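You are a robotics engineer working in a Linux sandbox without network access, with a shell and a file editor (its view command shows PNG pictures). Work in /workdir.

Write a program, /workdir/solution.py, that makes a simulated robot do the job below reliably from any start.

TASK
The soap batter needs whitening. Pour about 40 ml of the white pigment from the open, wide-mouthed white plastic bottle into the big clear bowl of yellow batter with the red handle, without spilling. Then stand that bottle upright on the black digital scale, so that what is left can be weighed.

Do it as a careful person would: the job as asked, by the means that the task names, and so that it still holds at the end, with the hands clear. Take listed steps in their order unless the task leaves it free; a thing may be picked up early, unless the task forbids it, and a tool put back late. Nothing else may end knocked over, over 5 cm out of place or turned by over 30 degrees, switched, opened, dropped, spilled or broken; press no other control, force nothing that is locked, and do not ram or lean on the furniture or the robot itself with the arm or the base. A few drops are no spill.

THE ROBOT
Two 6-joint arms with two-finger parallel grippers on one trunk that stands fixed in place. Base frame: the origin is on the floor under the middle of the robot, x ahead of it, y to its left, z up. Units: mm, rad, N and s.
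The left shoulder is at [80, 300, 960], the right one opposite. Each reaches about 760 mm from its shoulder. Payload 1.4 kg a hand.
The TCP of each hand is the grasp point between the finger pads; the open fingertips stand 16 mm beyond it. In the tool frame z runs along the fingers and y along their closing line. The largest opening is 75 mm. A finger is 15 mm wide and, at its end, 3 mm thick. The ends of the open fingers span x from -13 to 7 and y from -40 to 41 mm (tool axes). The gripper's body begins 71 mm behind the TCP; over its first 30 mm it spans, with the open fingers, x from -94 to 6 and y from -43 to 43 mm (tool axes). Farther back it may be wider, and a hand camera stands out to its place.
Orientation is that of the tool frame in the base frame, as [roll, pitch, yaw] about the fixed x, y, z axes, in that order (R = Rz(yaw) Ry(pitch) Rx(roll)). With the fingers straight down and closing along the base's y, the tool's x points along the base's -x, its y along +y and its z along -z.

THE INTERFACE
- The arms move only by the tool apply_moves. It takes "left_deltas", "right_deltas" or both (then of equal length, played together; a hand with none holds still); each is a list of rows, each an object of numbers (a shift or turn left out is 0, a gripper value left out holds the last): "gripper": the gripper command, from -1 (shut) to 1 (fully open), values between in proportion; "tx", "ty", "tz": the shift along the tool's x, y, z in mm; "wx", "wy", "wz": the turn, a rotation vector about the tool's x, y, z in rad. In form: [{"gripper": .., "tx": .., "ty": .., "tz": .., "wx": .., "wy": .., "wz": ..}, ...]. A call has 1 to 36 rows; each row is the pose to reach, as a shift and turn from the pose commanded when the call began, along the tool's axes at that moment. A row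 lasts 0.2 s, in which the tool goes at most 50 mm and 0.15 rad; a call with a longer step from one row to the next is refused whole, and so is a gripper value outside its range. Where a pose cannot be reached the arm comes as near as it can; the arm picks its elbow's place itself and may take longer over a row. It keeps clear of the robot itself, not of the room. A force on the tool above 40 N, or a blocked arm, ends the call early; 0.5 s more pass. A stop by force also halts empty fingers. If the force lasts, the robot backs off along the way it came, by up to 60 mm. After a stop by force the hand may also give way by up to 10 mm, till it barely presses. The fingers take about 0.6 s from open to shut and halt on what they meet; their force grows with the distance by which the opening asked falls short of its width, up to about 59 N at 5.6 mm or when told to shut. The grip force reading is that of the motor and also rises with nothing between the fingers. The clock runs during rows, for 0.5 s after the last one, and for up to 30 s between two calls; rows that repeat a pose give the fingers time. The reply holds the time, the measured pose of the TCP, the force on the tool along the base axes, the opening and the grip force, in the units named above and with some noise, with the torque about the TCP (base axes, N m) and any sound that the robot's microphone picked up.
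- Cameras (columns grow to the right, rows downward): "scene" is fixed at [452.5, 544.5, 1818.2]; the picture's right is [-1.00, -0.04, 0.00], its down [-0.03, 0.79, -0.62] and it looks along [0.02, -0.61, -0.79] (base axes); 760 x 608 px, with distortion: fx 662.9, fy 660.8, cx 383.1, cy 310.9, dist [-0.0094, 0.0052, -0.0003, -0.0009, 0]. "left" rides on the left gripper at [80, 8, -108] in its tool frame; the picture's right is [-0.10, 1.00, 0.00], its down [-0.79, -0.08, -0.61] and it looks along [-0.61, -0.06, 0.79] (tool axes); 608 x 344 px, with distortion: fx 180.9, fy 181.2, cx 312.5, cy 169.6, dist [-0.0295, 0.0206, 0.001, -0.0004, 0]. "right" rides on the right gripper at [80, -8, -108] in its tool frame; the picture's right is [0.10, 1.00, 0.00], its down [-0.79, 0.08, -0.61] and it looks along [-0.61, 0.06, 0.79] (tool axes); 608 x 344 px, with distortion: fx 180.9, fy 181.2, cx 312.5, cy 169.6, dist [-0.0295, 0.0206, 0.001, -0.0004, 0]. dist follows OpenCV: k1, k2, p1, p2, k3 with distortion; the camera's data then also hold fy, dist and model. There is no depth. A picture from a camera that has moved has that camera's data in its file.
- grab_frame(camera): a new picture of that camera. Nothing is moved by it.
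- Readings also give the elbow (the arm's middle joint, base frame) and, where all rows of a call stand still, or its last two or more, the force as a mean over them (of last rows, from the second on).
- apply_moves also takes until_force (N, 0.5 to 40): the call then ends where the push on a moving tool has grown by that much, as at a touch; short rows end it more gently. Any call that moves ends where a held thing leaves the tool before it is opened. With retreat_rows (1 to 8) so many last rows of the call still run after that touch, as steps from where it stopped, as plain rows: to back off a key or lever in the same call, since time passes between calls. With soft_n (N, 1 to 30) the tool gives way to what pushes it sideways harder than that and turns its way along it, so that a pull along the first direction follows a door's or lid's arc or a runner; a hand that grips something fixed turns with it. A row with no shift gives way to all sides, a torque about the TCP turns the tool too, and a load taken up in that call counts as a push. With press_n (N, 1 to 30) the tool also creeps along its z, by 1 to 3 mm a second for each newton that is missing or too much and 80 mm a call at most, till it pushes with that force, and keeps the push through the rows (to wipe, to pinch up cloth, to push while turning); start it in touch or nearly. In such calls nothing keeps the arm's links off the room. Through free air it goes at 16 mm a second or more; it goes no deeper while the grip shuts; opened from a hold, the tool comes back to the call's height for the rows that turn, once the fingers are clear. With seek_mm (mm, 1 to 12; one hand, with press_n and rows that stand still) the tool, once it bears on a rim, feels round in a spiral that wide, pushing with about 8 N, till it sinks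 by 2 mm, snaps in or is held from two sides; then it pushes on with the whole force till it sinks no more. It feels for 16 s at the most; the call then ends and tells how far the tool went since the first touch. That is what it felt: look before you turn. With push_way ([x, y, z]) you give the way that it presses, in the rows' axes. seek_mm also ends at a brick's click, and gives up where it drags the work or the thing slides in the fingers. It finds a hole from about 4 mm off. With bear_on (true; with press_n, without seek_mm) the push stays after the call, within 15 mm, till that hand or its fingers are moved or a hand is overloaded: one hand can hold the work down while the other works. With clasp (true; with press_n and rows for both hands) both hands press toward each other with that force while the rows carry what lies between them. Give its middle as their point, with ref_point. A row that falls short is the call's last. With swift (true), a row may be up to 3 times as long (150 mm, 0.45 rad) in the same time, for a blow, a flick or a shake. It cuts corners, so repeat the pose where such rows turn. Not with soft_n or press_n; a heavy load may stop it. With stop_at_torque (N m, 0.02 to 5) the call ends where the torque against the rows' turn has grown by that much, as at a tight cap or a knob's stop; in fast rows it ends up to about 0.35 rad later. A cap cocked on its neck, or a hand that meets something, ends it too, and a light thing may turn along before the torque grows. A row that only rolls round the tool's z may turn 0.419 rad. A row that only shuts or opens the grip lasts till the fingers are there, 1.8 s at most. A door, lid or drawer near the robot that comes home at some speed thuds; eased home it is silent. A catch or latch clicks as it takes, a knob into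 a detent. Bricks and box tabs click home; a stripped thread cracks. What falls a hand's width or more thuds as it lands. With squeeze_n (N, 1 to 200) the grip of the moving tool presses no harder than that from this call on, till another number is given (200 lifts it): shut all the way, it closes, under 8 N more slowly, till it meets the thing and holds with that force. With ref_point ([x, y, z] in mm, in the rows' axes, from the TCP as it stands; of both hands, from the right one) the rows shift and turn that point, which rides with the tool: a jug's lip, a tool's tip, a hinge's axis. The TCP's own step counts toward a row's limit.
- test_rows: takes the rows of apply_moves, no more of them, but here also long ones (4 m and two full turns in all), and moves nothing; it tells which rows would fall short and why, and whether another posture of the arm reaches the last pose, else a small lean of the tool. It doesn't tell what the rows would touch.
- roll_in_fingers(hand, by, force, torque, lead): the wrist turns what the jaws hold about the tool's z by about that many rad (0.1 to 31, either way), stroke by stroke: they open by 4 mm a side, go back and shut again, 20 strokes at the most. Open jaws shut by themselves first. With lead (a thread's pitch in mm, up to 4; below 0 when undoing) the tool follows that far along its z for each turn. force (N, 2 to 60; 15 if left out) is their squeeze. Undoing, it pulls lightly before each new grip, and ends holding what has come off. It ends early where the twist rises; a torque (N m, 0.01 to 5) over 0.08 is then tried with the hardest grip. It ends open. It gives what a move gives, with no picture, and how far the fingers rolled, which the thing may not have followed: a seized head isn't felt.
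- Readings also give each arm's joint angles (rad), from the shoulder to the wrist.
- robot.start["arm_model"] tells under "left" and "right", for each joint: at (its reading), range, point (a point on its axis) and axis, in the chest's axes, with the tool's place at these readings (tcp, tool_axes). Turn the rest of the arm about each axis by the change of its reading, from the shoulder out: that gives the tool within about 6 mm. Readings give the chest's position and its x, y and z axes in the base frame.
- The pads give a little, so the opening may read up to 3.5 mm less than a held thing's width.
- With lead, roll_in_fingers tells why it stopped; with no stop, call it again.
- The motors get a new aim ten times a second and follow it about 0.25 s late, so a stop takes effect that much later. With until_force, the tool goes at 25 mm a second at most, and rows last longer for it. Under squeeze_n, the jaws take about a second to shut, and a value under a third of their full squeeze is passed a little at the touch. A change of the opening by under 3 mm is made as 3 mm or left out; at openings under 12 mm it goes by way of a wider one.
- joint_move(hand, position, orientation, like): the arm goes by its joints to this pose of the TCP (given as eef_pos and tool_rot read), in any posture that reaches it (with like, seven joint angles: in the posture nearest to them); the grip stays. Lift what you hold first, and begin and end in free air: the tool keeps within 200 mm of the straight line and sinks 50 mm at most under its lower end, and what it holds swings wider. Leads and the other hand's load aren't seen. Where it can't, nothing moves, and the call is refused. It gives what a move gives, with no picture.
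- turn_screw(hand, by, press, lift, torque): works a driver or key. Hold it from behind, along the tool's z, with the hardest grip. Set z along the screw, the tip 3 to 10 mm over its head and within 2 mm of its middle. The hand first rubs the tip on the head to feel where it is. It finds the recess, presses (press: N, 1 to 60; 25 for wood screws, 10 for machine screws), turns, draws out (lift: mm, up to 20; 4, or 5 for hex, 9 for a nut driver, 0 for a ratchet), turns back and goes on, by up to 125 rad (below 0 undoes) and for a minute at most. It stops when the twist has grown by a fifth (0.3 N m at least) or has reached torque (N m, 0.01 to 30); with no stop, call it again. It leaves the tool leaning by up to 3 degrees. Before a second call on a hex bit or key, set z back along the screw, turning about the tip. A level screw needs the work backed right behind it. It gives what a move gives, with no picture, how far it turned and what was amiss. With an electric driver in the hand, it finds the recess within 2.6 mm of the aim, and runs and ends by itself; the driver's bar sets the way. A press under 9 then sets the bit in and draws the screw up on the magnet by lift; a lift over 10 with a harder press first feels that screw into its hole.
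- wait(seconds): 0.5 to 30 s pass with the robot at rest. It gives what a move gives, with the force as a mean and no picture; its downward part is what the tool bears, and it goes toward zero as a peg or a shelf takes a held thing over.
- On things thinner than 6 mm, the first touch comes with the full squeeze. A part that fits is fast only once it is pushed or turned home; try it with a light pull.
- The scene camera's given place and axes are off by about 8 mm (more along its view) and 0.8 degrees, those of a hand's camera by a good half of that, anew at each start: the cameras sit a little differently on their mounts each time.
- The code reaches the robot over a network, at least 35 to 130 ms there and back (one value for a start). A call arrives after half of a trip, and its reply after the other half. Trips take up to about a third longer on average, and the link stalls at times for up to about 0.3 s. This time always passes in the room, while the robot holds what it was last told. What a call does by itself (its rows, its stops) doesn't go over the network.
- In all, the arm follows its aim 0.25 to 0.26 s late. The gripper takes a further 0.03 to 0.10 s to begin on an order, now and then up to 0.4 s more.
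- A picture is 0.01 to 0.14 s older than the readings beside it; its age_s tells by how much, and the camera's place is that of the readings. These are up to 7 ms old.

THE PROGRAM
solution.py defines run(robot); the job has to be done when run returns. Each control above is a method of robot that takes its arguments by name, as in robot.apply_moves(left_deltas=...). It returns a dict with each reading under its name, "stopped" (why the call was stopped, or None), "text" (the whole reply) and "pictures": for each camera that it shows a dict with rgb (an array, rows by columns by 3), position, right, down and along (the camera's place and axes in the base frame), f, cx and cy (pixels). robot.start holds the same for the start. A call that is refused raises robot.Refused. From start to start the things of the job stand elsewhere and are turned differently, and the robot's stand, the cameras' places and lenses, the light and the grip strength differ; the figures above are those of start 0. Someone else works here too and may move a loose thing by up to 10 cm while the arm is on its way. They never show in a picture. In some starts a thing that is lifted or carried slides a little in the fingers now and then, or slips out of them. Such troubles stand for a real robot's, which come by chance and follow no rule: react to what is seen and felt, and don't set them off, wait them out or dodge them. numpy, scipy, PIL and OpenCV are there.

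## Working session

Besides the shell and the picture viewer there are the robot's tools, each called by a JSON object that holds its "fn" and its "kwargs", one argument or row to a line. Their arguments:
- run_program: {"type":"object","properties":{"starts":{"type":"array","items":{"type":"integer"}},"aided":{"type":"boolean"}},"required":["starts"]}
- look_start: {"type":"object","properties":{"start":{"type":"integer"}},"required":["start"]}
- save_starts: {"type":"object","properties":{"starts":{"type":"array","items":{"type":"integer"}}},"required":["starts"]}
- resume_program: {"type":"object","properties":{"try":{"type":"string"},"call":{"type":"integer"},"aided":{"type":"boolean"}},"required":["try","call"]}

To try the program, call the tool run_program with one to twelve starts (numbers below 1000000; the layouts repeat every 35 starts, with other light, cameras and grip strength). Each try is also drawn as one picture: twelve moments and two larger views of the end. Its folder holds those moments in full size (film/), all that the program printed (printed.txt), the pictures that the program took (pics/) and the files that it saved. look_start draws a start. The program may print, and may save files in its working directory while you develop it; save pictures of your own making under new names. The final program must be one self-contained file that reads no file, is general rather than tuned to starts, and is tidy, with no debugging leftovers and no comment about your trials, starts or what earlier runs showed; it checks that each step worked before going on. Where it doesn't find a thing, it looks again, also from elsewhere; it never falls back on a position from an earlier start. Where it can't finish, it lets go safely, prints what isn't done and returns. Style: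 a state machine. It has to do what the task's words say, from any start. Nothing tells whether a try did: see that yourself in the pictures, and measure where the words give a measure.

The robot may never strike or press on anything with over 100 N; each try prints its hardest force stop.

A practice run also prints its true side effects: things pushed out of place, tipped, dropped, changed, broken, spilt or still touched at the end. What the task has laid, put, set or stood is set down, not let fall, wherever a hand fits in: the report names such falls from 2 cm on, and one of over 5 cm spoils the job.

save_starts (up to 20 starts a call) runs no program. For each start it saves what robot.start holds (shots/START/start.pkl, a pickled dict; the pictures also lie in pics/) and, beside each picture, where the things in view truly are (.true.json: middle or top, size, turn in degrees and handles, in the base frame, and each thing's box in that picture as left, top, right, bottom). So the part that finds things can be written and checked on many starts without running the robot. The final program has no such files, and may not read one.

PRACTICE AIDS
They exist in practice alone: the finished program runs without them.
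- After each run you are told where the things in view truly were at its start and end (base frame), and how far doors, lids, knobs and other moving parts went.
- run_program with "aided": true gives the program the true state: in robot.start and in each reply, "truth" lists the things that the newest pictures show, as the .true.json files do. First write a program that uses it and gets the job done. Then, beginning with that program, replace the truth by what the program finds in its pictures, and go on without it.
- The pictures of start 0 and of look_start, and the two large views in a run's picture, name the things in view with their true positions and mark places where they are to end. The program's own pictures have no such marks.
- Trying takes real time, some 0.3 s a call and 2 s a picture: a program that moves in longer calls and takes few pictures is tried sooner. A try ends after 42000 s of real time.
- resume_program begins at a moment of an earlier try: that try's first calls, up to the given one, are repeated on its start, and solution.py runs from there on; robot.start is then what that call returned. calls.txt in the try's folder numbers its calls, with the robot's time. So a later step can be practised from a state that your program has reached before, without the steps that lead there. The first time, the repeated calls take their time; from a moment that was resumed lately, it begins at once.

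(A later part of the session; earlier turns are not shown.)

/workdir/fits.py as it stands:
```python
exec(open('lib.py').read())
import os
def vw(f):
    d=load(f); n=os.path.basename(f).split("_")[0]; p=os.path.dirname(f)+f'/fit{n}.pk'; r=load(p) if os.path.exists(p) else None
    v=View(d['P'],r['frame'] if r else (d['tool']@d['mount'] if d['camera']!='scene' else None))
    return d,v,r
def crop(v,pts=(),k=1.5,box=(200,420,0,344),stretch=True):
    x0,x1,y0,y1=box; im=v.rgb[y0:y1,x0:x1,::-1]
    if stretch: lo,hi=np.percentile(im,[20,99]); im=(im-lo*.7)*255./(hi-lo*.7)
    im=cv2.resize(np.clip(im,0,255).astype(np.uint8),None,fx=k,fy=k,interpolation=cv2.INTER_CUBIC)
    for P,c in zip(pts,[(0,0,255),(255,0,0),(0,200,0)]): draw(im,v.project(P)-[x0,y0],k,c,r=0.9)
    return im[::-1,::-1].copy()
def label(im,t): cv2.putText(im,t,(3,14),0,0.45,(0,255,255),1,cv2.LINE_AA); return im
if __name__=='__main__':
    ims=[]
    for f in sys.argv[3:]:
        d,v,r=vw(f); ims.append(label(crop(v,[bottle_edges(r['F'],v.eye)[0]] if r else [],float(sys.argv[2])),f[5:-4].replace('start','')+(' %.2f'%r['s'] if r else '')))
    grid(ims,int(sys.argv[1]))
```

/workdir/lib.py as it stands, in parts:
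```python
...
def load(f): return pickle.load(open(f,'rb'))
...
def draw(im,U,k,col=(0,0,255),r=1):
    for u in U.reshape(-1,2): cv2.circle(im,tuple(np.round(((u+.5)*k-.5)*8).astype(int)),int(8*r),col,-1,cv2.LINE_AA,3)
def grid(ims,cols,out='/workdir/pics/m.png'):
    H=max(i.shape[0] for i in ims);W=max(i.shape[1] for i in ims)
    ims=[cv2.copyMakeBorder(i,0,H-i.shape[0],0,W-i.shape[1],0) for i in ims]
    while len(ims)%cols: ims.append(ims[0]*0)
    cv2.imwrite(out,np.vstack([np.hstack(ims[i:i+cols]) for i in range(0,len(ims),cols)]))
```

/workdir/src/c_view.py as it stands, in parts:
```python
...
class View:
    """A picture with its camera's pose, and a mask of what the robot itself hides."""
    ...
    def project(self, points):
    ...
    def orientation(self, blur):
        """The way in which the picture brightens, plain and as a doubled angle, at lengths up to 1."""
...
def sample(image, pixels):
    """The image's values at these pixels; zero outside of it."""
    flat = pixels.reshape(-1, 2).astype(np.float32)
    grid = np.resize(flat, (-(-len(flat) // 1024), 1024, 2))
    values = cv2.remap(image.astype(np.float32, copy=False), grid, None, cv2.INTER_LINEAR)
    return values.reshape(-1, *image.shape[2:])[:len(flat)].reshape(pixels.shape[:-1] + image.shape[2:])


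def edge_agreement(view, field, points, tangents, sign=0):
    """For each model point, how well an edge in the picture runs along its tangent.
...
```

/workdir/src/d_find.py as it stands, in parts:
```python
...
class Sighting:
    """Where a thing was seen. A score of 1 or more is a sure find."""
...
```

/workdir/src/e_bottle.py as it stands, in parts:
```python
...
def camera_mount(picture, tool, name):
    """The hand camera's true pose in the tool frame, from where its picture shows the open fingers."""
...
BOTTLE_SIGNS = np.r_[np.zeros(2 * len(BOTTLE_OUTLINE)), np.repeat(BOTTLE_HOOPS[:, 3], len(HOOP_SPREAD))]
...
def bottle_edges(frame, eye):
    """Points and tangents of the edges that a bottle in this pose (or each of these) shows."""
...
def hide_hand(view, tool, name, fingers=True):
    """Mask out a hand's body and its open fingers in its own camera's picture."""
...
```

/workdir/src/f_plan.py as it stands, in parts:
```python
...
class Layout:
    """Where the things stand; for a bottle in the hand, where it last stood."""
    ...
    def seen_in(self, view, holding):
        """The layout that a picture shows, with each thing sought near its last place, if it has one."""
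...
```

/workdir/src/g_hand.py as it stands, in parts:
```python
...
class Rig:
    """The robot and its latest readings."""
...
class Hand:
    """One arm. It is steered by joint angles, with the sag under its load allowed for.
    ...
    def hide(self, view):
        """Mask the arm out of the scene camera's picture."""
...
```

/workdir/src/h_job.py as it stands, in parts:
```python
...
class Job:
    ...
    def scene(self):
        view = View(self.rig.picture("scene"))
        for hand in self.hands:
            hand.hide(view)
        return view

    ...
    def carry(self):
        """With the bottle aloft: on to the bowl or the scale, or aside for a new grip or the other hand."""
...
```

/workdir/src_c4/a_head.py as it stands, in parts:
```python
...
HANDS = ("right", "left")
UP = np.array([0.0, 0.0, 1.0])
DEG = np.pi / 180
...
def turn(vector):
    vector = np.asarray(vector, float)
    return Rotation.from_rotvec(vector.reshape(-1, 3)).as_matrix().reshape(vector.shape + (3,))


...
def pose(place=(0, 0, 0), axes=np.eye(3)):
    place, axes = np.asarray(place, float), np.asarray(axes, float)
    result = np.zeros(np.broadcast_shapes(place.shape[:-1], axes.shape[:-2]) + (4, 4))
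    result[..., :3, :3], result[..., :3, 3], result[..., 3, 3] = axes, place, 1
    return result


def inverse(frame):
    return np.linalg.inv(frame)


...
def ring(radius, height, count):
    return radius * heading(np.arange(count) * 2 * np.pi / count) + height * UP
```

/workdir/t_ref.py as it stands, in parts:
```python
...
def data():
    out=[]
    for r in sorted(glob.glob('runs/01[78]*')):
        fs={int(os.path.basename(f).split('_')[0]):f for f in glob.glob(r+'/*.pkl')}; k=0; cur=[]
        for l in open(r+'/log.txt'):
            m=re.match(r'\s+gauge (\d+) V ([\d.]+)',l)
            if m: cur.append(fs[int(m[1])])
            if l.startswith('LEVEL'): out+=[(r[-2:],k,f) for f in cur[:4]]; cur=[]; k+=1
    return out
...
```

```bash
cd /workdir && cat > scn.py <<'EOF'
__name__='x'; exec(open('fits.py').read())
class R_: pass
def scene_view(d):
    r=R_(); r.start=d['last']; rig=Rig(r); v=View(d['P'])
    for n in HANDS:
        h=Hand(rig,n)
        if n==d.get('hand'): h.offset=d['offset']; h.arm.base=h.arm.base+d['offset']; h.held=d['held']
        h.hide(v)
    return v
def any_view(d):
    if d['camera']=='scene': return scene_view(d)
    n=d['camera']; L=d['last']; T=pose(L[n+'_eef_pos'],Rotation.from_euler('xyz',L[n+'_tool_rot']).as_matrix())
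    if n==d['hand'] and d['mount'] is not None: T=d['tool']; M=d['mount']
    else: M=camera_mount(d['P'],T,n)[0]
    v=View(d['P'],T@M); hide_hand(v,T,n); return v
if sys.argv[0]=='scn.py':
  ims=[]
  for f in sys.argv[3:]:
    d=load(f); v=any_view(d); L=Layout(**{k:Sighting(**x) for k,x in d['layout'].items()})
    clear=v.clear.copy(); S=L.seen_in(v,False); b,s,t=S.bowl,S.scale,S.bottle
    print(f,'bowl',b.place,'%.2f'%b.score,'scale',s.place,'%.2f'%s.score,'bottle',t.place,'%.2f'%t.score)
    im=d['P']['rgb'][:,:,::-1].copy(); im[clear==0,0]=255
    draw(im,v.project(b.place+ring(118,0,30)),1,(0,0,255),2); draw(im,v.project(carry(pose(s.place,turn(s.yaw*UP)),np.array([[110,85,0],[110,-85,0],[-110,85,0],[-110,-85,0],[-86,0,0.]]))),1,(0,200,0),3); draw(im,v.project(bottle_edges(pose(t.place),v.eye)[0]),1,(255,0,255),1.2)
    if d['camera']!='scene': im=im[::-1,::-1].copy()
    k=float(sys.argv[2]); im=cv2.resize(im,None,fx=k,fy=k,interpolation=cv2.INTER_AREA); ims.append(label(im,f[14:22]+' b%.2f s%.2f t%.2f'%(b.score,s.score,t.score)))
  H=max(i.shape[0] for i in ims); W=max(i.shape[1] for i in ims); ims=[cv2.copyMakeBorder(i,0,H-i.shape[0],0,W-i.shape[1],0) for i in ims]
  grid(ims,int(sys.argv[1]))
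EOF
cat lib.py; python3 scn.py 2 1 runs/022_start2/00[1-6]*.pkl; python3 -c "
import pickle
d=pickle.load(open('runs/022_start2/002_s_views.scene.pkl','rb'))
for k,t in d['truth'].items(): print(k,t.get('centre'),t.get('size'))"
```

```text
import glob,pickle,json,sys,time
for f in sorted(glob.glob('/workdir/src/[a-x]*.py')): exec(compile(open(f).read(),f,'exec'))
np.set_printoptions(precision=2,suppress=True,linewidth=220)
def load(f): return pickle.load(open(f,'rb'))
def truth_of(things):
    t={x['name']:x for x in things}; o={}
    if 'batter bowl' in t:
        w=t['batter bowl']; y=w['yaw']*DEG; o['bowl']=(np.array([*w['centre'][:2],1030.])+13*heading(y),y)
    if 'digital scale' in t:
        w=t['digital scale']; o['scale']=(np.array([*w['centre'][:2],918.]),(w['yaw']+90)*DEG)
    if 'titanium dioxide bottle' in t:
        w=t['titanium dioxide bottle']; o['bottle']=(np.array(w['centre'])-75*UP,w['tilt'])
    return o
def shots():
    for d in sorted(glob.glob('/workdir/shots/*'),key=lambda s:int(s.split('/')[-1])):
        yield int(d.split('/')[-1]),load(d+'/start.pkl'),truth_of(json.load(open(d+'/pics/000_scene.true.json'))['things'])
def wrap(a): return (a+np.pi)%(2*np.pi)-np.pi
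def draw(im,U,k,col=(0,0,255),r=1):
    for u in U.reshape(-1,2): cv2.circle(im,tuple(np.round(((u+.5)*k-.5)*8).astype(int)),int(8*r),col,-1,cv2.LINE_AA,3)
def grid(ims,cols,out='/workdir/pics/m.png'):
    H=max(i.shape[0] for i in ims);W=max(i.shape[1] for i in ims)
    ims=[cv2.copyMakeBorder(i,0,H-i.shape[0],0,W-i.shape[1],0) for i in ims]
    while len(ims)%cols: ims.append(ims[0]*0)
    cv2.imwrite(out,np.vstack([np.hstack(ims[i:i+cols]) for i in range(0,len(ims),cols)]))
runs/022_start2/001_s_views.scene.pkl bowl [ 596. -196. 1030.] 1.49 scale [564. 188. 918.] 2.23 bottle [ 611. -457.  900.] 0.70
runs/022_start2/002_s_views.scene.pkl bowl [ 596. -196. 1030.] 1.49 scale [564. 188. 918.] 2.16 bottle [ 611. -457.  900.] 0.75
runs/022_start2/003_r_survey.views.pkl bowl [ 552. -224. 1030.] 0.99 scale [664. 168. 918.] 0.61 bottle [702. 145. 900.] 0.31
runs/022_start2/004_r_survey.views.pkl bowl [ 548. -228. 1030.] 0.53 scale [544. 152. 918.] 0.96 bottle [ 871. -271.  900.] 0.54
runs/022_start2/005_l_survey.views.pkl bowl [ 664. -292. 1030.] 0.80 scale [544. 204. 918.] 0.53 bottle [ 746. -178.  900.] 0.62
runs/022_start2/006_l_survey.views.pkl bowl [ 548. -184. 1030.] 1.19 scale [ 736. -108.  918.] 0.45 bottle [727. -45. 900.] 0.48
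titanium dioxide bottle [470.0, 35.0, 975.0] [69.0, 69.0, 150.0]
batter bowl [581.0, -203.0, 965.0] [287.0, 237.0, 130.0]
digital scale pan None [146.0, 140.0]
digital scale tare button [464.0, 125.0, 919.0] None
digital scale [550.0, 180.0, 909.0] [170.0, 220.0, 18.0]
nozzle cap [550.0, -450.0, 926.0] [61.0, 61.0, 52.0]
```

View /workdir/pics/m.png

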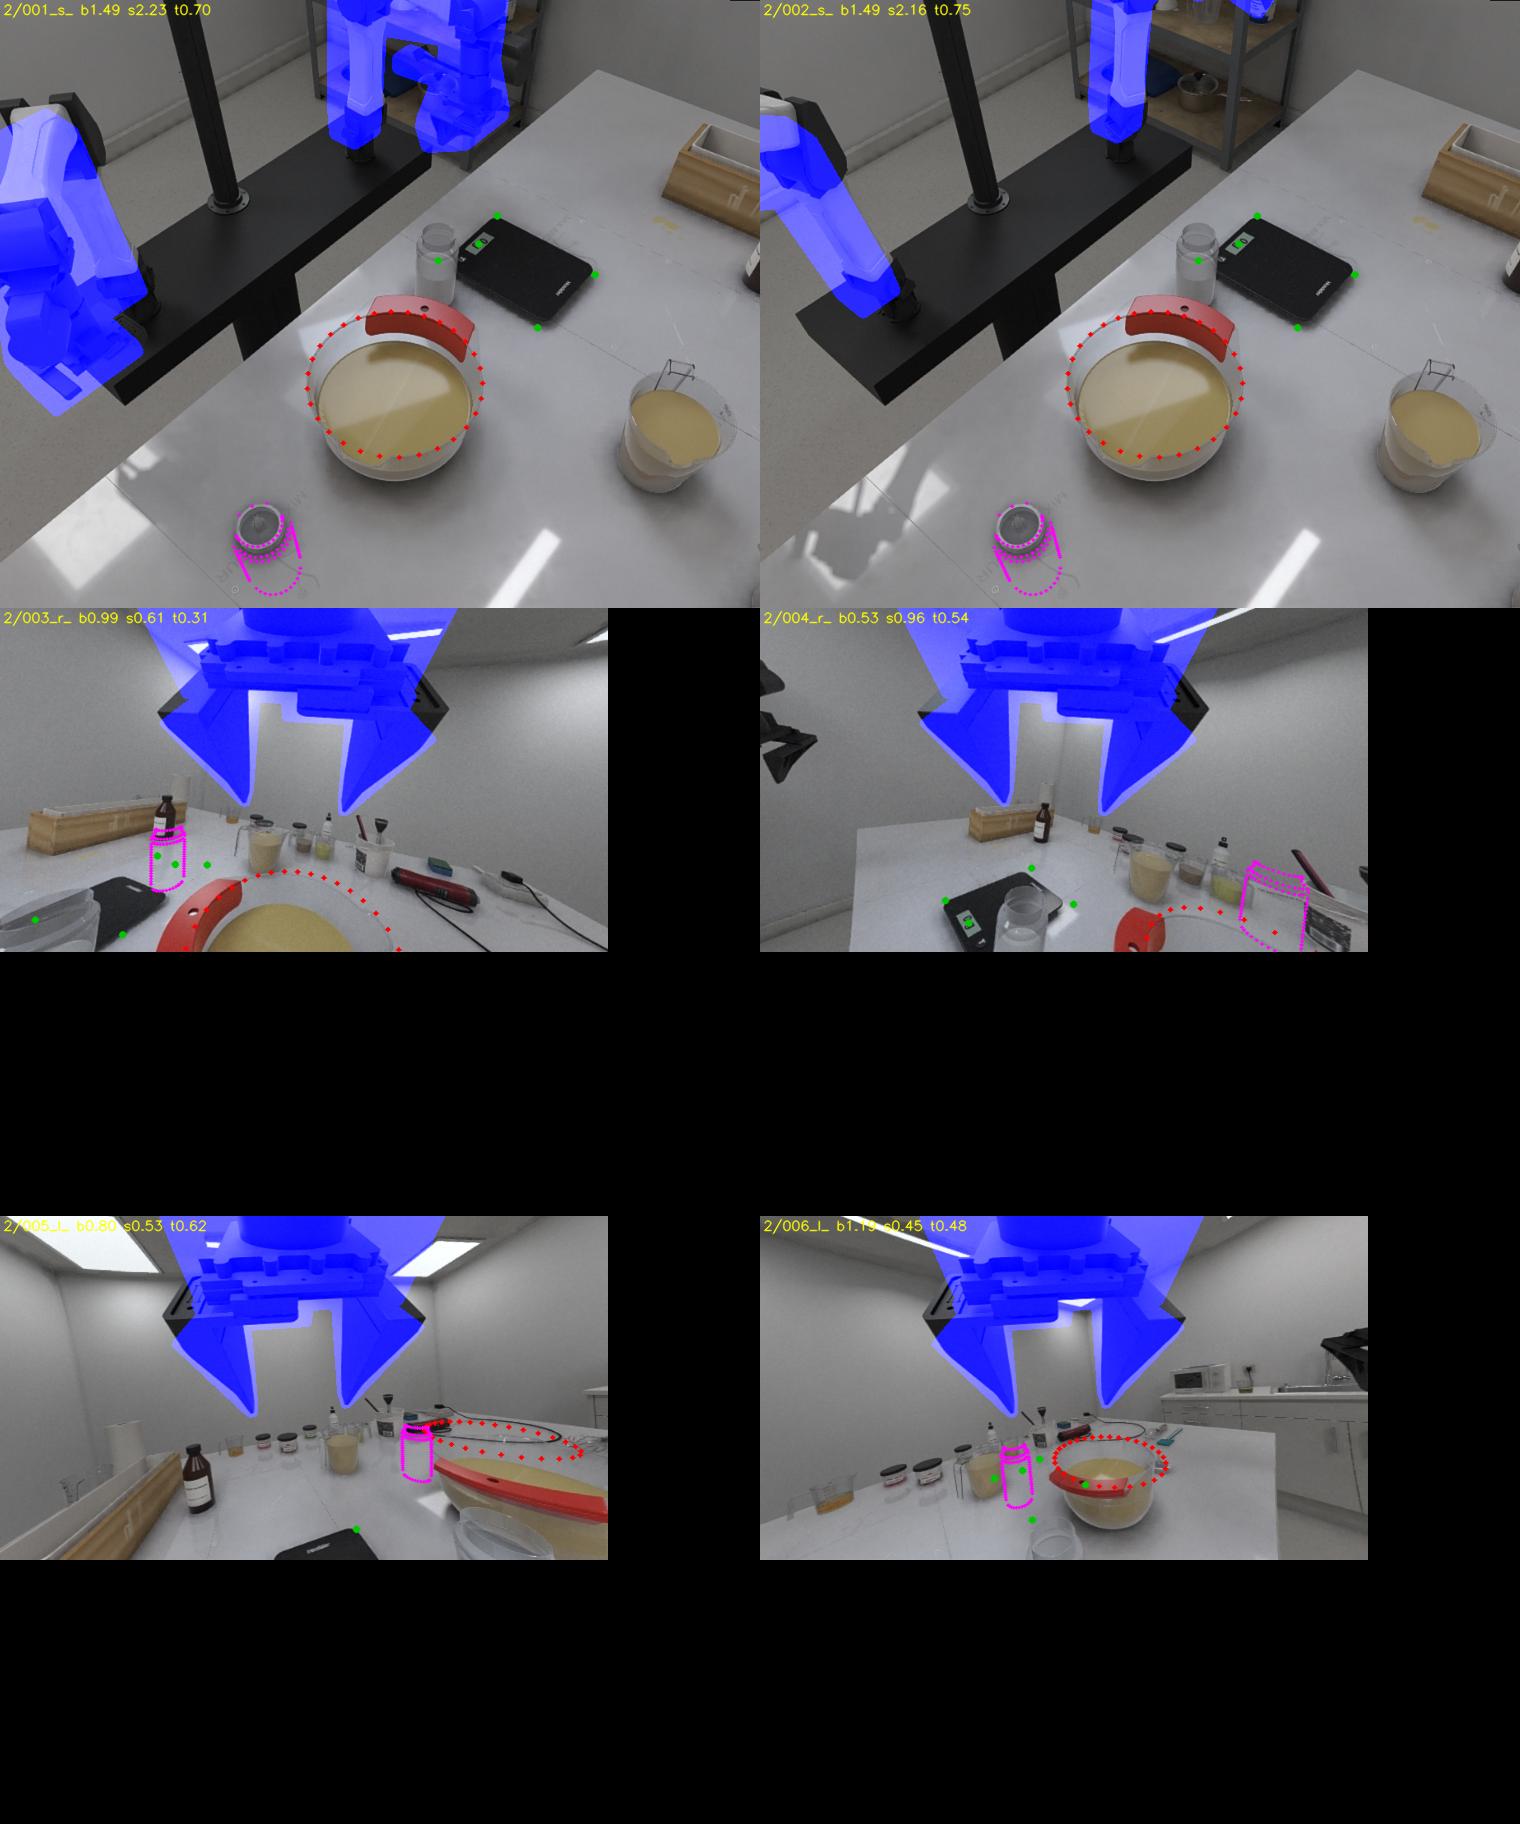

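```bash
cd /workdir && grep -n "survey.views" runs/022_start2/log.txt | head -12 | cut -c1-220; grep -nE "gauge|fit |LEVEL|POUR|true mid" runs/022_start35/log.txt | sed -n '12,130p' | cut -c1-150
```

```text
2:survey.views 22 t=9.1 [ 175.8 -615.4 1134. ] dp [ 1.5 -1.5 -1.8] dR [0.2 0.4 0.4] dq [-5 -9  3  1 -3  5] F [ 3.8 -5.   5.9] op 74.9  
3:survey.views 23 t=14.3 [ 177.4  615.7 1134. ] dp [ 3.1  1.5 -1.9] dR [0.  0.3 0. ] dq [11 -7 -1  6 11  7] F [2.7 2.3 2.4] op 74.9  
4:survey.views 21 t=22.6 [ 479.2 -227.4 1209.2] dp [-1.5 -1.7  1.3] dR [-0.1 -0.3 -0. ] dq [  3  16 -23  11   0   3] F [-3.3 -0.5 -3.5] op 74.9  
5:survey.views 21 t=27.7 [ 175.9 -615.3 1134.6] dp [ 1.6 -1.4 -1.2] dR [0.1 0.1 0. ] dq [-4 -8  4  1 -3 -3] F [ 1.8 -1.9  3.1] op 74.9  
6:survey.views 26 t=37.1 [ 410.4  -55.7 1206. ] dp [ 0.5 -0.8 -1.9] dR [ 0.1  0.2 -0. ] dq [  4  17 -39  20   4   0] F [ 0.6 -0.1  0. ] op 74.9  
7:survey.views 26 t=43.1 [ 175.9 -615.5 1133.8] dp [ 1.6 -1.6 -2. ] dR [0.1 0.2 0. ] dq [-5 -5 -3  6 -5 -3] F [ 1.6 -0.7  1.4] op 74.9  
8:survey.views 21 t=51.6 [ 480.9  225.5 1208.2] dp [ 0.2 -0.4  0.2] dR [-0.   0.1  0. ] dq [  1 -14  27 -15   1   2] F [4.7 0.  4.7] op 74.9  
9:survey.views 21 t=56.6 [ 176.4  615.2 1134.6] dp [ 2.1  1.  -1.3] dR [-0.1  0.1 -0.2] dq [ 6 -6  2  2  2  1] F [ 1.2  0.7 -0.5] op 74.9  
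10:survey.views 26 t=65.9 [ 410.5   55.9 1209.4] dp [0.5 0.9 1.4] dR [-0.1 -0.1 -0.1] dq [-4 -7 19 -9 -4 -2] F [-4.3  3.3 -6.7] op 74.9  
11:survey.views 26 t=71.9 [ 177.2  616.4 1134.8] dp [ 2.9  2.2 -1.1] dR [-0.   0.1  0. ] dq [  8 -11   8   2   5   6] F [2.8 3.  4. ] op 74.9  
21:survey.views 21 t=95.6 [ 480.1 -227.2 1209.7] dp [-0.6 -1.5  1.8] dR [ 0.  -0.2 -0. ] dq [ 4 -2 12 -7  3  3] F [-1.9 -0.4 -2.9] op 74.9  
22:survey.views 21 t=100.7 [ 176.  -615.7 1134.5] dp [ 1.7 -1.8 -1.3] dR [0.1 0.2 0.1] dq [-5 -8  3  3 -4 -2] F [ 2.  -0.9  0.9] op 74.9  
55:   fit 15 aim.sight_bottle 0.57 [  4.3 -10.1  -4.9] [-1.5 -0.8  0. ]
59:   fit 17 approach.sight_bottle 0.53 [-4.9  2.9  8.2] [ 2.  -1.7  0. ]
61:   fit 18 approach.sight_bottle 0.61 [0.4 0.3 2.9] [0.  1.1 0. ]
65:   fit 19 approach.sight_bottle 0.52 [-0.3  2.   0.2] [ 0.2  0.1 -0. ]
67:   fit 20 approach.sight_bottle 0.53 [-0.4  1.4 -0.1] [0.1 0.2 0. ]
83:   fit 23 aim.sight_bottle 0.58 [  5.9 -12.7 -11. ] [-2.3  0.5  0. ]
87:   fit 25 approach.sight_bottle 0.54 [-6.5  0.9  9.3] [ 2.2 -1.3  0. ]
89:   fit 26 approach.sight_bottle 0.56 [0.9 1.7 3.5] [-0.3  0.9 -0. ]
92:   fit 27 approach.sight_bottle 0.55 [-0.7  4.1 -1.2] [ 0.2 -0.4 -0. ]
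94:   fit 28 approach.sight_bottle 0.56 [-0.3 -0.3  0.2] [ 0.2  0.  -0. ]
103:   true mid in tool 29 [ 18.6 -12.5   3.6] model [12.8  0.   2.4] tilt 0
104:   fit 29 carry 0.36 [ 3.3 -0.  -1.4] [ 0.1 -7.6 -0. ]
105:   true mid in tool 30 [ 18.6 -12.5   3.6] model [13.3 -0.4  6. ] tilt 0
110:   true mid in tool 31 [ 12.9 -10.2  -1.9] model [13.3 -0.4  6. ] tilt 36
111:   fit 31 measure 0.42 [-5.4  0.2 -3.8] [-0.2  4.2 -0. ]
112:   gauge 31 V 259.6 tilt 33.7 read 30.9 q 0.33
114:   true mid in tool 32 [11.5 -8.8 -2.6] model [13.3 -0.4  6. ] tilt 43
115:   fit 32 measure 0.41 [-5.8  0.2 -3.6] [ 0.1  5.2 -0. ]
116:   gauge 32 V 260.8 tilt 42.7 read 41.3 q 0.44
118:   true mid in tool 33 [10.7 -8.2 -2.3] model [18.8  0.4  2.1] tilt 47
119:   fit 33 measure 0.42 [-0.1 -0.  -0.1] [ 0.1  0.1 -0. ]
120:   gauge 33 V 262.5 tilt 47.4 read 45.6 q 0.53
122:   true mid in tool 34 [ 9.8 -6.4 -3.3] model [18.8  0.4  2.1] tilt 53
123:   fit 34 measure 0.38 [ -0.4   0.  -10.7] [ 0.1 -0.1 -0. ]
124:   gauge 34 V 297.0 tilt 52.5 read 51.4 q 0.66
126:   true mid in tool 35 [ 8.5 -7.  -3.6] model [29.2  0.5  4.9] tilt 51
127:   fit 35 measure 0.39 [ 0.3 -0.1  0.4] [ 0.1 -0.1 -0. ]
128:   gauge 35 V 296.5 tilt 52.0 read 49.1 q 0.64
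130:   true mid in tool 36 [  8.8 -11.2  -2.9] model [29.2  0.5  4.9] tilt 46
131:   fit 36 measure 0.42 [ 0.5  0.  10.8] [-0.1  0.1 -0. ]
132:   gauge 36 V 261.8 tilt 45.3 read 44.0 q 0.53
134:   true mid in tool 37 [ 10.9 -12.5  -0.9] model [18.7  0.5  2.1] tilt 39
135:   fit 37 measure 0.39 [-0.  -0.  -0.2] [-0.2 -0.6 -0. ]
136:   gauge 37 V 259.0 tilt 36.9 read 36.9 q 0.39
138:   true mid in tool 38 [ 11.9 -13.7   0.6] model [18.7  0.5  2.1] tilt 31
139:   fit 38 measure 0.36 [-0.   0.  -0.2] [ 0.  -0.3  0. ]
140:   gauge 38 V 259.9 tilt 28.9 read 29.5 q 0.32
142:   true mid in tool 39 [10.1 -9.8 -2.3] model [18.7  0.5  2.1] tilt 42
143:   fit 39 measure 0.39 [ 0.1 -0.   0.1] [ 0.   0.3 -0. ]
144:   gauge 39 V 260.9 tilt 41.5 read 40.3 q 0.44
146:   true mid in tool 40 [ 9.7 -7.4 -3.8] model [18.7  0.5  2.1] tilt 52
147:   fit 40 measure 0.34 [ 0.  -0.  -0.1] [0.  0.3 0. ]
148:   gauge 40 V 261.3 tilt 51.8 read 50.3 q 0.57
149:LEVEL 260.7 poured 0.0 (portion 0.0, predicted 0.0) extra 6.0 gaugebias 0.9 pitch 17
151:   true mid in tool 41 [ 9.7 -7.4 -3.8] model [18.7  0.5  2.1] tilt 52
154:POUR want 27.2 head 44.4 pause 5.50 tilt 72.2 extra 6.0
157:   true mid in tool 42 [ 11.1 -13.2  -0.9] model [18.7  0.5  2.1] tilt 34
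158:   fit 42 measure 0.37 [-0.  -0.  -0.3] [-0.  -0.3 -0. ]
159:   gauge 42 V 224.7 tilt 32.5 read 32.6 q 0.45
161:   true mid in tool 43 [10.9 -9.6 -0.9] model [18.7  0.5  2.1] tilt 40
162:   fit 43 measure 0.40 [-0.1  0.1  0.1] [-0.1 -0.4  0. ]
163:   gauge 43 V 223.6 tilt 37.7 read 38.2 q 0.54
165:   true mid in tool 44 [ 9.3 -8.  -2.6] model [18.7  0.5  2.1] tilt 46
166:   fit 44 measure 0.43 [0.2 0.  0.1] [ 0.1  0.6 -0. ]
167:   gauge 44 V 226.7 tilt 46.6 read 45.0 q 0.57
169:   true mid in tool 45 [ 9.4 -6.5 -3.2] model [18.7  0.5  2.1] tilt 53
170:   fit 45 measure 0.38 [ -0.4  -0.  -10.4] [0.1 0.2 0. ]
171:   gauge 45 V 262.9 tilt 52.7 read 51.1 q 0.56
173:   true mid in tool 46 [ 9.5 -7.9 -3.7] model [28.8  0.5  4.8] tilt 51
174:   fit 46 measure 0.37 [0.2 0.  0.2] [ 0.  -0.4 -0. ]
175:   gauge 46 V 263.1 tilt 49.3 read 49.1 q 0.55
177:   true mid in tool 47 [  8.2 -11.1  -2.6] model [28.8  0.5  4.8] tilt 45
178:   fit 47 measure 0.40 [ 0.5  0.  10.5] [-0.1 -0.1 -0. ]
179:   gauge 47 V 225.7 tilt 44.6 read 43.1 q 0.58
181:   true mid in tool 48 [  9.9 -12.5  -1.1] model [18.5  0.4  2.3] tilt 38
182:   fit 48 measure 0.35 [-0.6  0.1 -0.4] [-0.4 -1.5 -0. ]
183:   gauge 48 V 224.5 tilt 36.6 read 36.6 q 0.57
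185:   true mid in tool 49 [ 12.2 -13.4   0.1] model [18.5  0.4  2.3] tilt 31
186:   fit 49 measure 0.36 [0.2 0.  0.1] [ 0.1 -0.5  0. ]
187:   gauge 49 V 223.3 tilt 30.0 read 29.4 q 0.53
189:   true mid in tool 50 [11.1 -8.9 -1.5] model [18.5  0.4  2.3] tilt 41
190:   fit 50 measure 0.40 [-0.   0.   0.3] [-0.1 -0.1  0. ]
191:   gauge 50 V 222.1 tilt 39.4 read 40.0 q 0.58
192:LEVEL 223.9 poured 36.8 (portion 36.8, predicted 0.0) extra 6.0 gaugebias 0.4 pitch 17
194:   true mid in tool 51 [11.1 -8.9 -1.5] model [18.5  0.4  2.3] tilt 41
197:POUR want 3.2 head 18.4 pause 0.00 tilt 73.5 extra 6.0
200:   true mid in tool 52 [ 10.9 -12.7   2.6] model [18.5  0.4  2.3] tilt 33
201:   fit 52 measure 0.37 [ 2.   0.3 -0.9] [ 0.3 -4.4  0. ]
202:   gauge 52 V 217.3 tilt 31.3 read 32.7 q 0.48
204:   true mid in tool 53 [10.9 -8.9  1.2] model [18.5  0.4  2.3] tilt 38
205:   fit 53 measure 0.37 [ 1.9  0.5 -0.8] [ 0.2 -5.5  0. ]
206:   gauge 53 V 217.4 tilt 37.0 read 35.8 q 0.49
208:   true mid in tool 54 [10.9 -7.8 -1.5] model [18.7  0.6  4.3] tilt 48
209:   fit 54 measure 0.40 [  0.1  -0.  -10.7] [0.2 1.8 0. ]
210:   gauge 54 V 257.1 tilt 47.8 read 46.0 q 0.59
212:   true mid in tool 55 [11.2 -8.  -0.8] model [28.5  0.5  8.6] tilt 53
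213:   fit 55 measure 0.40 [ 0.  -0.  -0.2] [ 0.1 -0.3  0. ]
214:   gauge 55 V 257.8 tilt 52.3 read 51.2 q 0.64
216:   true mid in tool 56 [ 8.4 -8.  -2.5] model [28.5  0.5  8.6] tilt 51
217:   fit 56 measure 0.37 [-0.2  0.  -0.2] [-0.  -0.1 -0. ]
218:   gauge 56 V 260.6 tilt 54.5 read 49.6 q 0.60
220:   true mid in tool 57 [ 10.  -10.8  -1.3] model [28.5  0.5  8.6] tilt 45
221:   fit 57 measure 0.41 [ 0.  -0.1 -0. ] [ 0.1 -0.6  0. ]
222:   gauge 57 V 256.7 tilt 44.7 read 43.8 q 0.63
223:LEVEL 258.0 poured 2.7 (portion -34.1, predicted 0.0) extra 6.0 gaugebias 2.2 pitch 21
225:   true mid in tool 58 [ 10.  -10.8  -1.3] model [28.5  0.5  8.6] tilt 45
228:POUR want 25.4 head 48.1 pause 4.20 tilt 71.4 extra 6.0
231:   true mid in tool 59 [ 11.7 -13.    1.7] model [28.5  0.5  8.6] tilt 33
232:   fit 59 measure 0.37 [-0.1 -0.1 10.7] [-0.  -0.6  0. ]
233:   gauge 59 V 216.0 tilt 33.5 read 31.8 q 0.53
235:   true mid in tool 60 [11.6 -9.4 -0.4] model [18.5  0.5  4.7] tilt 40
236:   fit 60 measure 0.39 [-0.3 -0.  -0.5] [ 0.  -0.1  0. ]
237:   gauge 60 V 219.0 tilt 39.1 read 37.8 q 0.51
239:   true mid in tool 61 [ 8.4 -6.1 -3.6] model [18.5  0.5  4.7] tilt 47
240:   fit 61 measure 0.38 [ -0.   -0.  -10.7] [ 0.1  0.4 -0. ]
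241:   gauge 61 V 256.1 tilt 46.4 read 45.5 q 0.65
243:   true mid in tool 62 [ 9.6 -6.6 -1.7] model [28.5  0.4  8.6] tilt 53
244:   fit 62 measure 0.39 [-0.2  0.1 -0.1] [ 0.2 -0.5 -0. ]
245:   gauge 62 V 259.4 tilt 54.2 read 51.6 q 0.67
247:   true mid in tool 63 [ 10.7 -11.7  -0.6] model [28.5  0.4  8.6] tilt 51
248:   fit 63 measure 0.37 [-0.1  0.1  0. ] [-0.   0.3  0. ]
249:   gauge 63 V 259.3 tilt 53.3 read 49.0 q 0.68
251:   true mid in tool 64 [  9.2 -10.5  -2. ] model [28.5  0.4  8.6] tilt 46
252:   fit 64 measure 0.41 [0.1 0.1 0.1] [-0.1 -0.2 -0. ]
253:   gauge 64 V 255.1 tilt 46.2 read 43.9 q 0.62
254:LEVEL 257.4 poured 3.3 (portion 0.6, predicted 0.0) extra 6.0 gaugebias 2.5 pitch 21
259:   true mid in tool 65 [ 19.  -14.9   7.6] model [28.5  0.4  8.6] tilt 3
260:   fit 65 carry 0.37 [ 0.5  0.1 11.2] [ 0.4 -0.2  0. ]
261:   true mid in tool 66 [ 19.  -14.9   7.6] model [17.8  0.4  5. ] tilt 3
```

```bash
cd /workdir && python3 fits.py 4 1.7 runs/022_start35/033_*.pkl runs/022_start35/034_*.pkl runs/022_start35/054_*.pkl runs/022_start35/01[0-3]_l_carry*.pkl && ls runs/022_start35/01*
```

```text
Traceback (most recent call last):
  File "/workdir/fits.py", line 17, in <module>
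    d,v,r=vw(f); ims.append(label(crop(v,[bottle_edges(r['F'],v.eye)[0]] if r else [],float(sys.argv[2])),f[5:-4].replace('start','')+(' %.2f'%r['s'] if r else '')))
          ~~^^^
  File "/workdir/fits.py", line 4, in vw
    d=load(f); n=os.path.basename(f).split("_")[0]; p=os.path.dirname(f)+f'/fit{n}.pk'; r=load(p) if os.path.exists(p) else None
  File "<string>", line 4, in load
FileNotFoundError: [Errno 2] No such file or directory: 'runs/022_start35/01[0-3]_l_carry*.pkl'
```

```bash
cd /workdir && ls runs/022_start35/ | grep -E "carry" ; python3 fits.py 4 1.8 runs/022_start35/033_*.pkl runs/022_start35/034_*.pkl runs/022_start35/054_*.pkl $(ls runs/022_start35/*_l_carry*.pkl | head -1)
```

```text
008_l_carry.pkl
029_l_carry.pkl
065_l_carry.pkl
071_l_carry.pkl
```

View /workdir/pics/m.png

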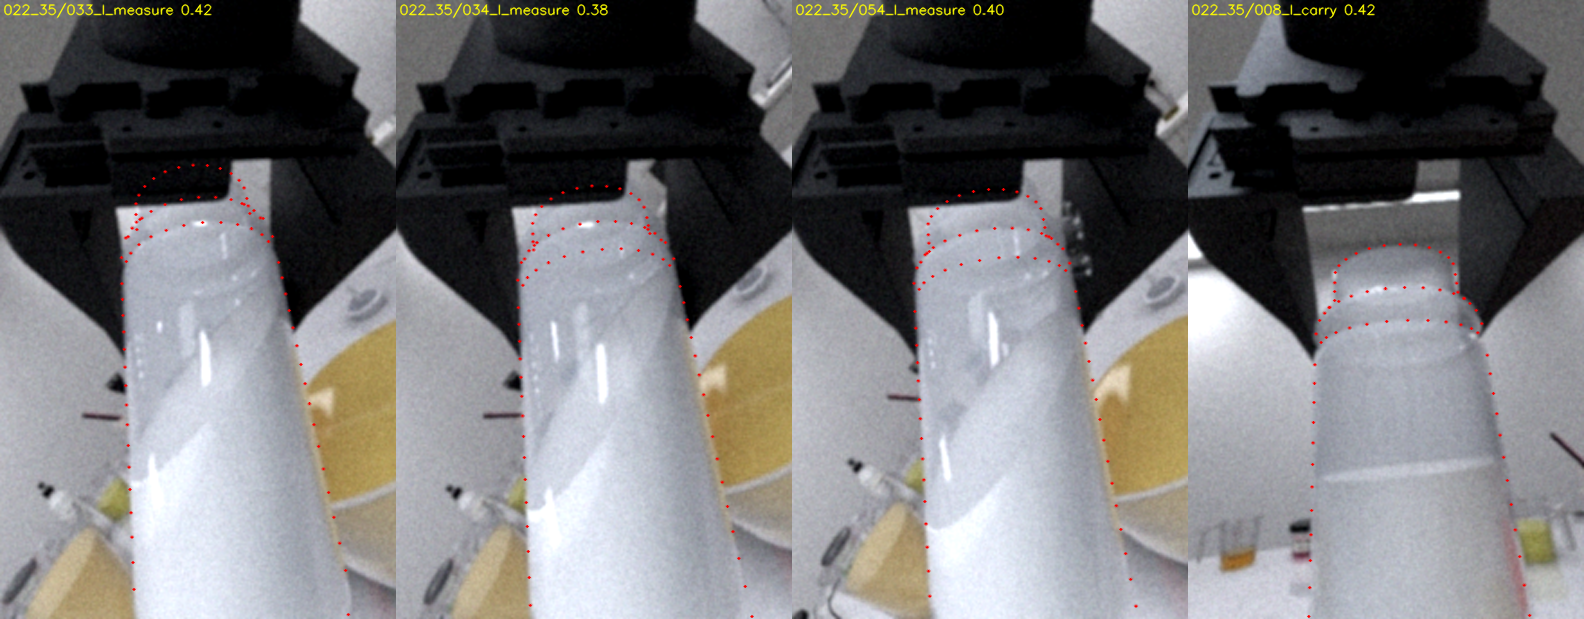

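```bash
cd /workdir && cat > t_alias.py <<'EOF'
__name__='x'; exec(open('fits.py').read())
import re
out=[]
ds=np.arange(-24,24.1,0.5)
for run in sorted(glob.glob('runs/01[6-9]_*')+glob.glob('runs/02*')):
    if not os.path.exists(run+'/log.txt'): continue
    V={int(m[1]):float(m[2]) for m in re.finditer(r'gauge (\d+) V ([\d.]+)',open(run+'/log.txt').read())}
    for f in sorted(glob.glob(run+'/*_[lr]_measure.pkl')+glob.glob(run+'/*_[lr]_carry.pkl')+glob.glob(run+'/*_[lr]_set_down.pkl')):
        d,v,r=vw(f)
        if r is None or d['held'] is None: continue
        hide_hand(v,d['tool'],d['hand'],False)
        P,T=bottle_edges(r['F']@pose(ds[:,None]*UP),v.eye)
        a=edge_agreement(v,v.orientation(0.5),P,T,BOTTLE_SIGNS); c=sample(v.clear,v.project(P))
        g=inverse(inverse(d['tool'])@r['F'])
        out.append(dict(f=f,a=a.astype(np.float16),c=c.astype(np.float16),h=g[2,3],pitch=np.arcsin(-g[2,2])/DEG,V=V.get(int(os.path.basename(f)[:3])),s=r['s']))
pickle.dump(out,open('alias.pk','wb')); print(len(out))
EOF
python3 t_alias.py; cat > t_alias2.py <<'EOF'
import pickle,numpy as np
np.set_printoptions(precision=2,suppress=True,linewidth=220)
O=pickle.load(open('alias.pk','rb')); ds=np.arange(-24,24.1,0.5)
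near=abs(ds)<2.1; far=abs(ds)>5
bad=lambda o:'022_start35' in o['f'] and o['h']>100 and 'measure' in o['f']
A=np.array([o['a'][48] for o in O if not bad(o)],float); C=np.array([o['c'][48] for o in O if not bad(o)],float)
m=(A*C).sum(0)/(C.sum(0)+1e-3)
print('left',m[:22]);print('right',m[22:44]); print(m[44:].reshape(4,12)); print(C.mean(0)[44:].reshape(4,12))
for a0 in (0,.1,.15,.2,.3):
    M=[]
    for o in O:
        s=(o['a'].astype(float)+a0*(1-o['c'].astype(float))).mean(1)
        if bad(o): M.append(s[abs(ds-10.7)<2].max()-s[near].max())
        else: M.append(s[near].max()-s[far].max())
    M=np.array(M); H=np.array([o['h']-10.7*bad(o) for o in O])
    print('a0',a0,*['h%d-%d n%d min %.3f p5 %.3f med %.3f neg %d |'%(lo,hi,k.sum(),M[k].min(),np.percentile(M[k],5),np.median(M[k]),(M[k]<0).sum()) for lo,hi in ((70,90),(90,98),(98,108),(108,140)) for k in [(H>=lo)&(H<hi)] if k.any()])
EOF
python3 t_alias2.py
```

```text
Traceback (most recent call last):
  File "/workdir/t_alias.py", line 15, in <module>
    out.append(dict(f=f,a=a.astype(np.float16),c=c.astype(np.float16),h=g[2,3],pitch=np.arcsin(-g[2,2])/DEG,V=V.get(int(os.path.basename(f)[:3])),s=r['s']))
                                                                                                                    ~~~^^^^^^^^^^^^^^^^^^^^^^^^^
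ValueError: invalid literal for int() with base 10: '09_'
Traceback (most recent call last):
  File "/workdir/t_alias2.py", line 3, in <module>
    O=pickle.load(open('alias.pk','rb')); ds=np.arange(-24,24.1,0.5)
                  ~~~~^^^^^^^^^^^^^^^^^
FileNotFoundError: [Errno 2] No such file or directory: 'alias.pk'
```

```bash
cd /workdir && sed -i "s/int(os.path.basename(f)\[:3\])/int(os.path.basename(f).split('_')[0])/" t_alias.py && python3 t_alias.py && python3 t_alias2.py
```

```text
408
left [0.71 0.7  0.7  0.68 0.65 0.65 0.63 0.66 0.64 0.62 0.64 0.68 0.69 0.95 0.98 0.97 0.88 0.63 0.47 0.26 0.43 0.62]
right [0.67 0.66 0.64 0.66 0.67 0.7  0.69 0.68 0.65 0.66 0.56 0.65 0.79 0.94 0.99 0.98 0.93 0.63 0.51 0.16 0.44 0.71]
[[0.48 0.59 0.59 0.52 0.59 0.58 0.54 0.5  0.33 0.22 0.09 0.1 ]
 [0.31 0.37 0.52 0.41 0.44 0.42 0.38 0.3  0.36 0.29 0.14 0.29]
 [0.54 0.51 0.31 0.31 0.35 0.34 0.31 0.27 0.3  0.25 0.58 0.31]
 [0.65 0.67 0.67 0.53 0.   0.84 0.85 0.85 0.73 0.33 0.63 0.66]]
[[0.6  0.5  0.36 0.27 0.21 0.2  0.19 0.21 0.23 0.26 0.36 0.56]
 [1.   1.   1.   1.   0.97 0.92 0.92 0.94 0.99 1.   1.   1.  ]
 [1.   1.   0.99 0.9  0.68 0.53 0.54 0.65 0.7  0.82 0.88 0.95]
 [0.78 0.68 0.54 0.36 0.09 0.01 0.01 0.01 0.02 0.05 0.2  0.39]]
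a0 0 h70-90 n86 min -0.022 p5 0.016 med 0.068 neg 3 | h90-98 n152 min -0.065 p5 -0.022 med 0.057 neg 17 | h98-108 n166 min -0.020 p5 0.033 med 0.087 neg 1 | h108-140 n4 min 0.095 p5 0.095 med 0.113 neg 0 |
a0 0.1 h70-90 n86 min -0.021 p5 0.019 med 0.071 neg 3 | h90-98 n152 min -0.056 p5 -0.014 med 0.054 neg 17 | h98-108 n166 min -0.030 p5 0.030 med 0.087 neg 2 | h108-140 n4 min 0.090 p5 0.091 med 0.108 neg 0 |
a0 0.15 h70-90 n86 min -0.021 p5 0.017 med 0.070 neg 3 | h90-98 n152 min -0.052 p5 -0.012 med 0.052 neg 14 | h98-108 n166 min -0.035 p5 0.029 med 0.087 neg 2 | h108-140 n4 min 0.088 p5 0.088 med 0.105 neg 0 |
a0 0.2 h70-90 n86 min -0.021 p5 0.015 med 0.070 neg 2 | h90-98 n152 min -0.047 p5 -0.008 med 0.053 neg 10 | h98-108 n166 min -0.040 p5 0.026 med 0.084 neg 2 | h108-140 n4 min 0.085 p5 0.085 med 0.103 neg 0 |
a0 0.3 h70-90 n86 min -0.021 p5 0.008 med 0.064 neg 1 | h90-98 n152 min -0.038 p5 -0.005 med 0.052 neg 14 | h98-108 n166 min -0.049 p5 0.017 med 0.081 neg 4 | h108-140 n4 min 0.079 p5 0.079 med 0.100 neg 0 |
```

```bash
cd /workdir && cat >> t_alias2.py <<'EOF'
for o in O:
    s=(o['a'].astype(float)+.15*(1-o['c'].astype(float))).mean(1); t=10.7*bad(o)
    n=abs(ds-t)<2.1; f=abs(ds-t)>5; m=s[n].max()-s[f].max()
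    if m<0.02: print(o['f'][5:],'h %.0f pitch %.0f V %s s %.2f margin %.3f at %.1f'%(o['h']-t,o['pitch'],o['V'],o['s'],m,ds[f][s[f].argmax()]-t))
EOF
python3 t_alias2.py | tail -n +16
```

```text
018_start36/43_r_measure.pkl h 98 pitch 20 V 260.2 s 0.40 margin 0.010 at 5.5
018_start38/26_r_measure.pkl h 101 pitch 18 V 259.2 s 0.45 margin 0.004 at 10.0
018_start38/30_r_measure.pkl h 87 pitch 23 V 189.1 s 0.37 margin -0.021 at -14.0
018_start39/69_r_carry.pkl h 97 pitch 26 V None s 0.39 margin 0.010 at 11.0
018_start42/22_r_measure.pkl h 100 pitch 16 V 265.4 s 0.39 margin -0.006 at 12.0
018_start42/24_r_measure.pkl h 100 pitch 15 V 264.7 s 0.43 margin 0.017 at 10.0
018_start42/25_r_measure.pkl h 98 pitch 15 V 256.7 s 0.41 margin -0.017 at 10.5
018_start42/27_r_measure.pkl h 98 pitch 15 V 256.6 s 0.44 margin 0.005 at 8.5
018_start42/29_r_measure.pkl h 98 pitch 16 V 247.0 s 0.36 margin -0.035 at 11.0
018_start42/37_r_measure.pkl h 100 pitch 22 V 239.1 s 0.38 margin 0.006 at 8.5
018_start42/87_r_measure.pkl h 102 pitch 20 V 228.8 s 0.38 margin 0.019 at 10.5
022_start116/012_r_carry.pkl h 96 pitch 22 V None s 0.34 margin 0.002 at 8.5
022_start35/029_l_carry.pkl h 90 pitch 23 V None s 0.36 margin -0.002 at -11.0
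022_start35/034_l_measure.pkl h 94 pitch 17 V 297.0 s 0.38 margin 0.003 at -11.2
022_start35/035_l_measure.pkl h 93 pitch 17 V 296.5 s 0.39 margin 0.001 at -10.7
022_start35/039_l_measure.pkl h 93 pitch 17 V 260.9 s 0.39 margin 0.016 at 8.0
022_start35/040_l_measure.pkl h 94 pitch 17 V 261.3 s 0.34 margin -0.001 at -11.5
022_start35/043_l_measure.pkl h 93 pitch 18 V 223.6 s 0.40 margin 0.019 at 7.5
022_start35/045_l_measure.pkl h 93 pitch 17 V 262.9 s 0.38 margin 0.004 at -11.2
022_start35/046_l_measure.pkl h 93 pitch 17 V 263.1 s 0.37 margin -0.000 at -11.2
022_start35/048_l_measure.pkl h 94 pitch 19 V 224.5 s 0.35 margin -0.012 at -11.5
022_start35/053_l_measure.pkl h 94 pitch 23 V 217.4 s 0.37 margin -0.024 at -11.5
022_start35/054_l_measure.pkl h 94 pitch 21 V 257.1 s 0.40 margin -0.002 at -10.7
022_start35/055_l_measure.pkl h 94 pitch 21 V 257.8 s 0.40 margin -0.052 at -11.2
022_start35/056_l_measure.pkl h 94 pitch 21 V 260.6 s 0.37 margin -0.019 at -11.7
022_start35/057_l_measure.pkl h 94 pitch 22 V 256.7 s 0.41 margin -0.034 at -11.2
022_start35/061_l_measure.pkl h 94 pitch 21 V 256.1 s 0.38 margin -0.002 at -10.7
022_start35/062_l_measure.pkl h 94 pitch 22 V 259.4 s 0.39 margin -0.013 at -10.7
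022_start35/063_l_measure.pkl h 94 pitch 21 V 259.3 s 0.37 margin -0.008 at -11.7
022_start35/064_l_measure.pkl h 94 pitch 21 V 255.1 s 0.41 margin -0.022 at -10.7
022_start35/067_l_measure.pkl h 94 pitch 23 V 217.5 s 0.35 margin -0.011 at -11.0
022_start35/070_l_measure.pkl h 93 pitch 22 V 213.7 s 0.39 margin 0.013 at -5.5
022_start36/023_r_measure.pkl h 87 pitch 26 V 218.3 s 0.35 margin 0.015 at 8.5
022_start36/027_r_set_down.pkl h 87 pitch 29 V None s 0.39 margin 0.005 at -5.5
022_start39/008_r_carry.pkl h 86 pitch 23 V None s 0.37 margin -0.002 at -10.5
022_start42/024_r_measure.pkl h 91 pitch 17 V 261.6 s 0.35 margin 0.019 at 10.0
022_start42/029_r_measure.pkl h 90 pitch 18 V 226.8 s 0.38 margin 0.019 at 9.0
022_start42/034_r_measure.pkl h 91 pitch 18 V 223.3 s 0.36 margin 0.014 at 8.5
022_start42/035_r_measure.pkl h 91 pitch 18 V 224.2 s 0.39 margin 0.013 at 10.5
```

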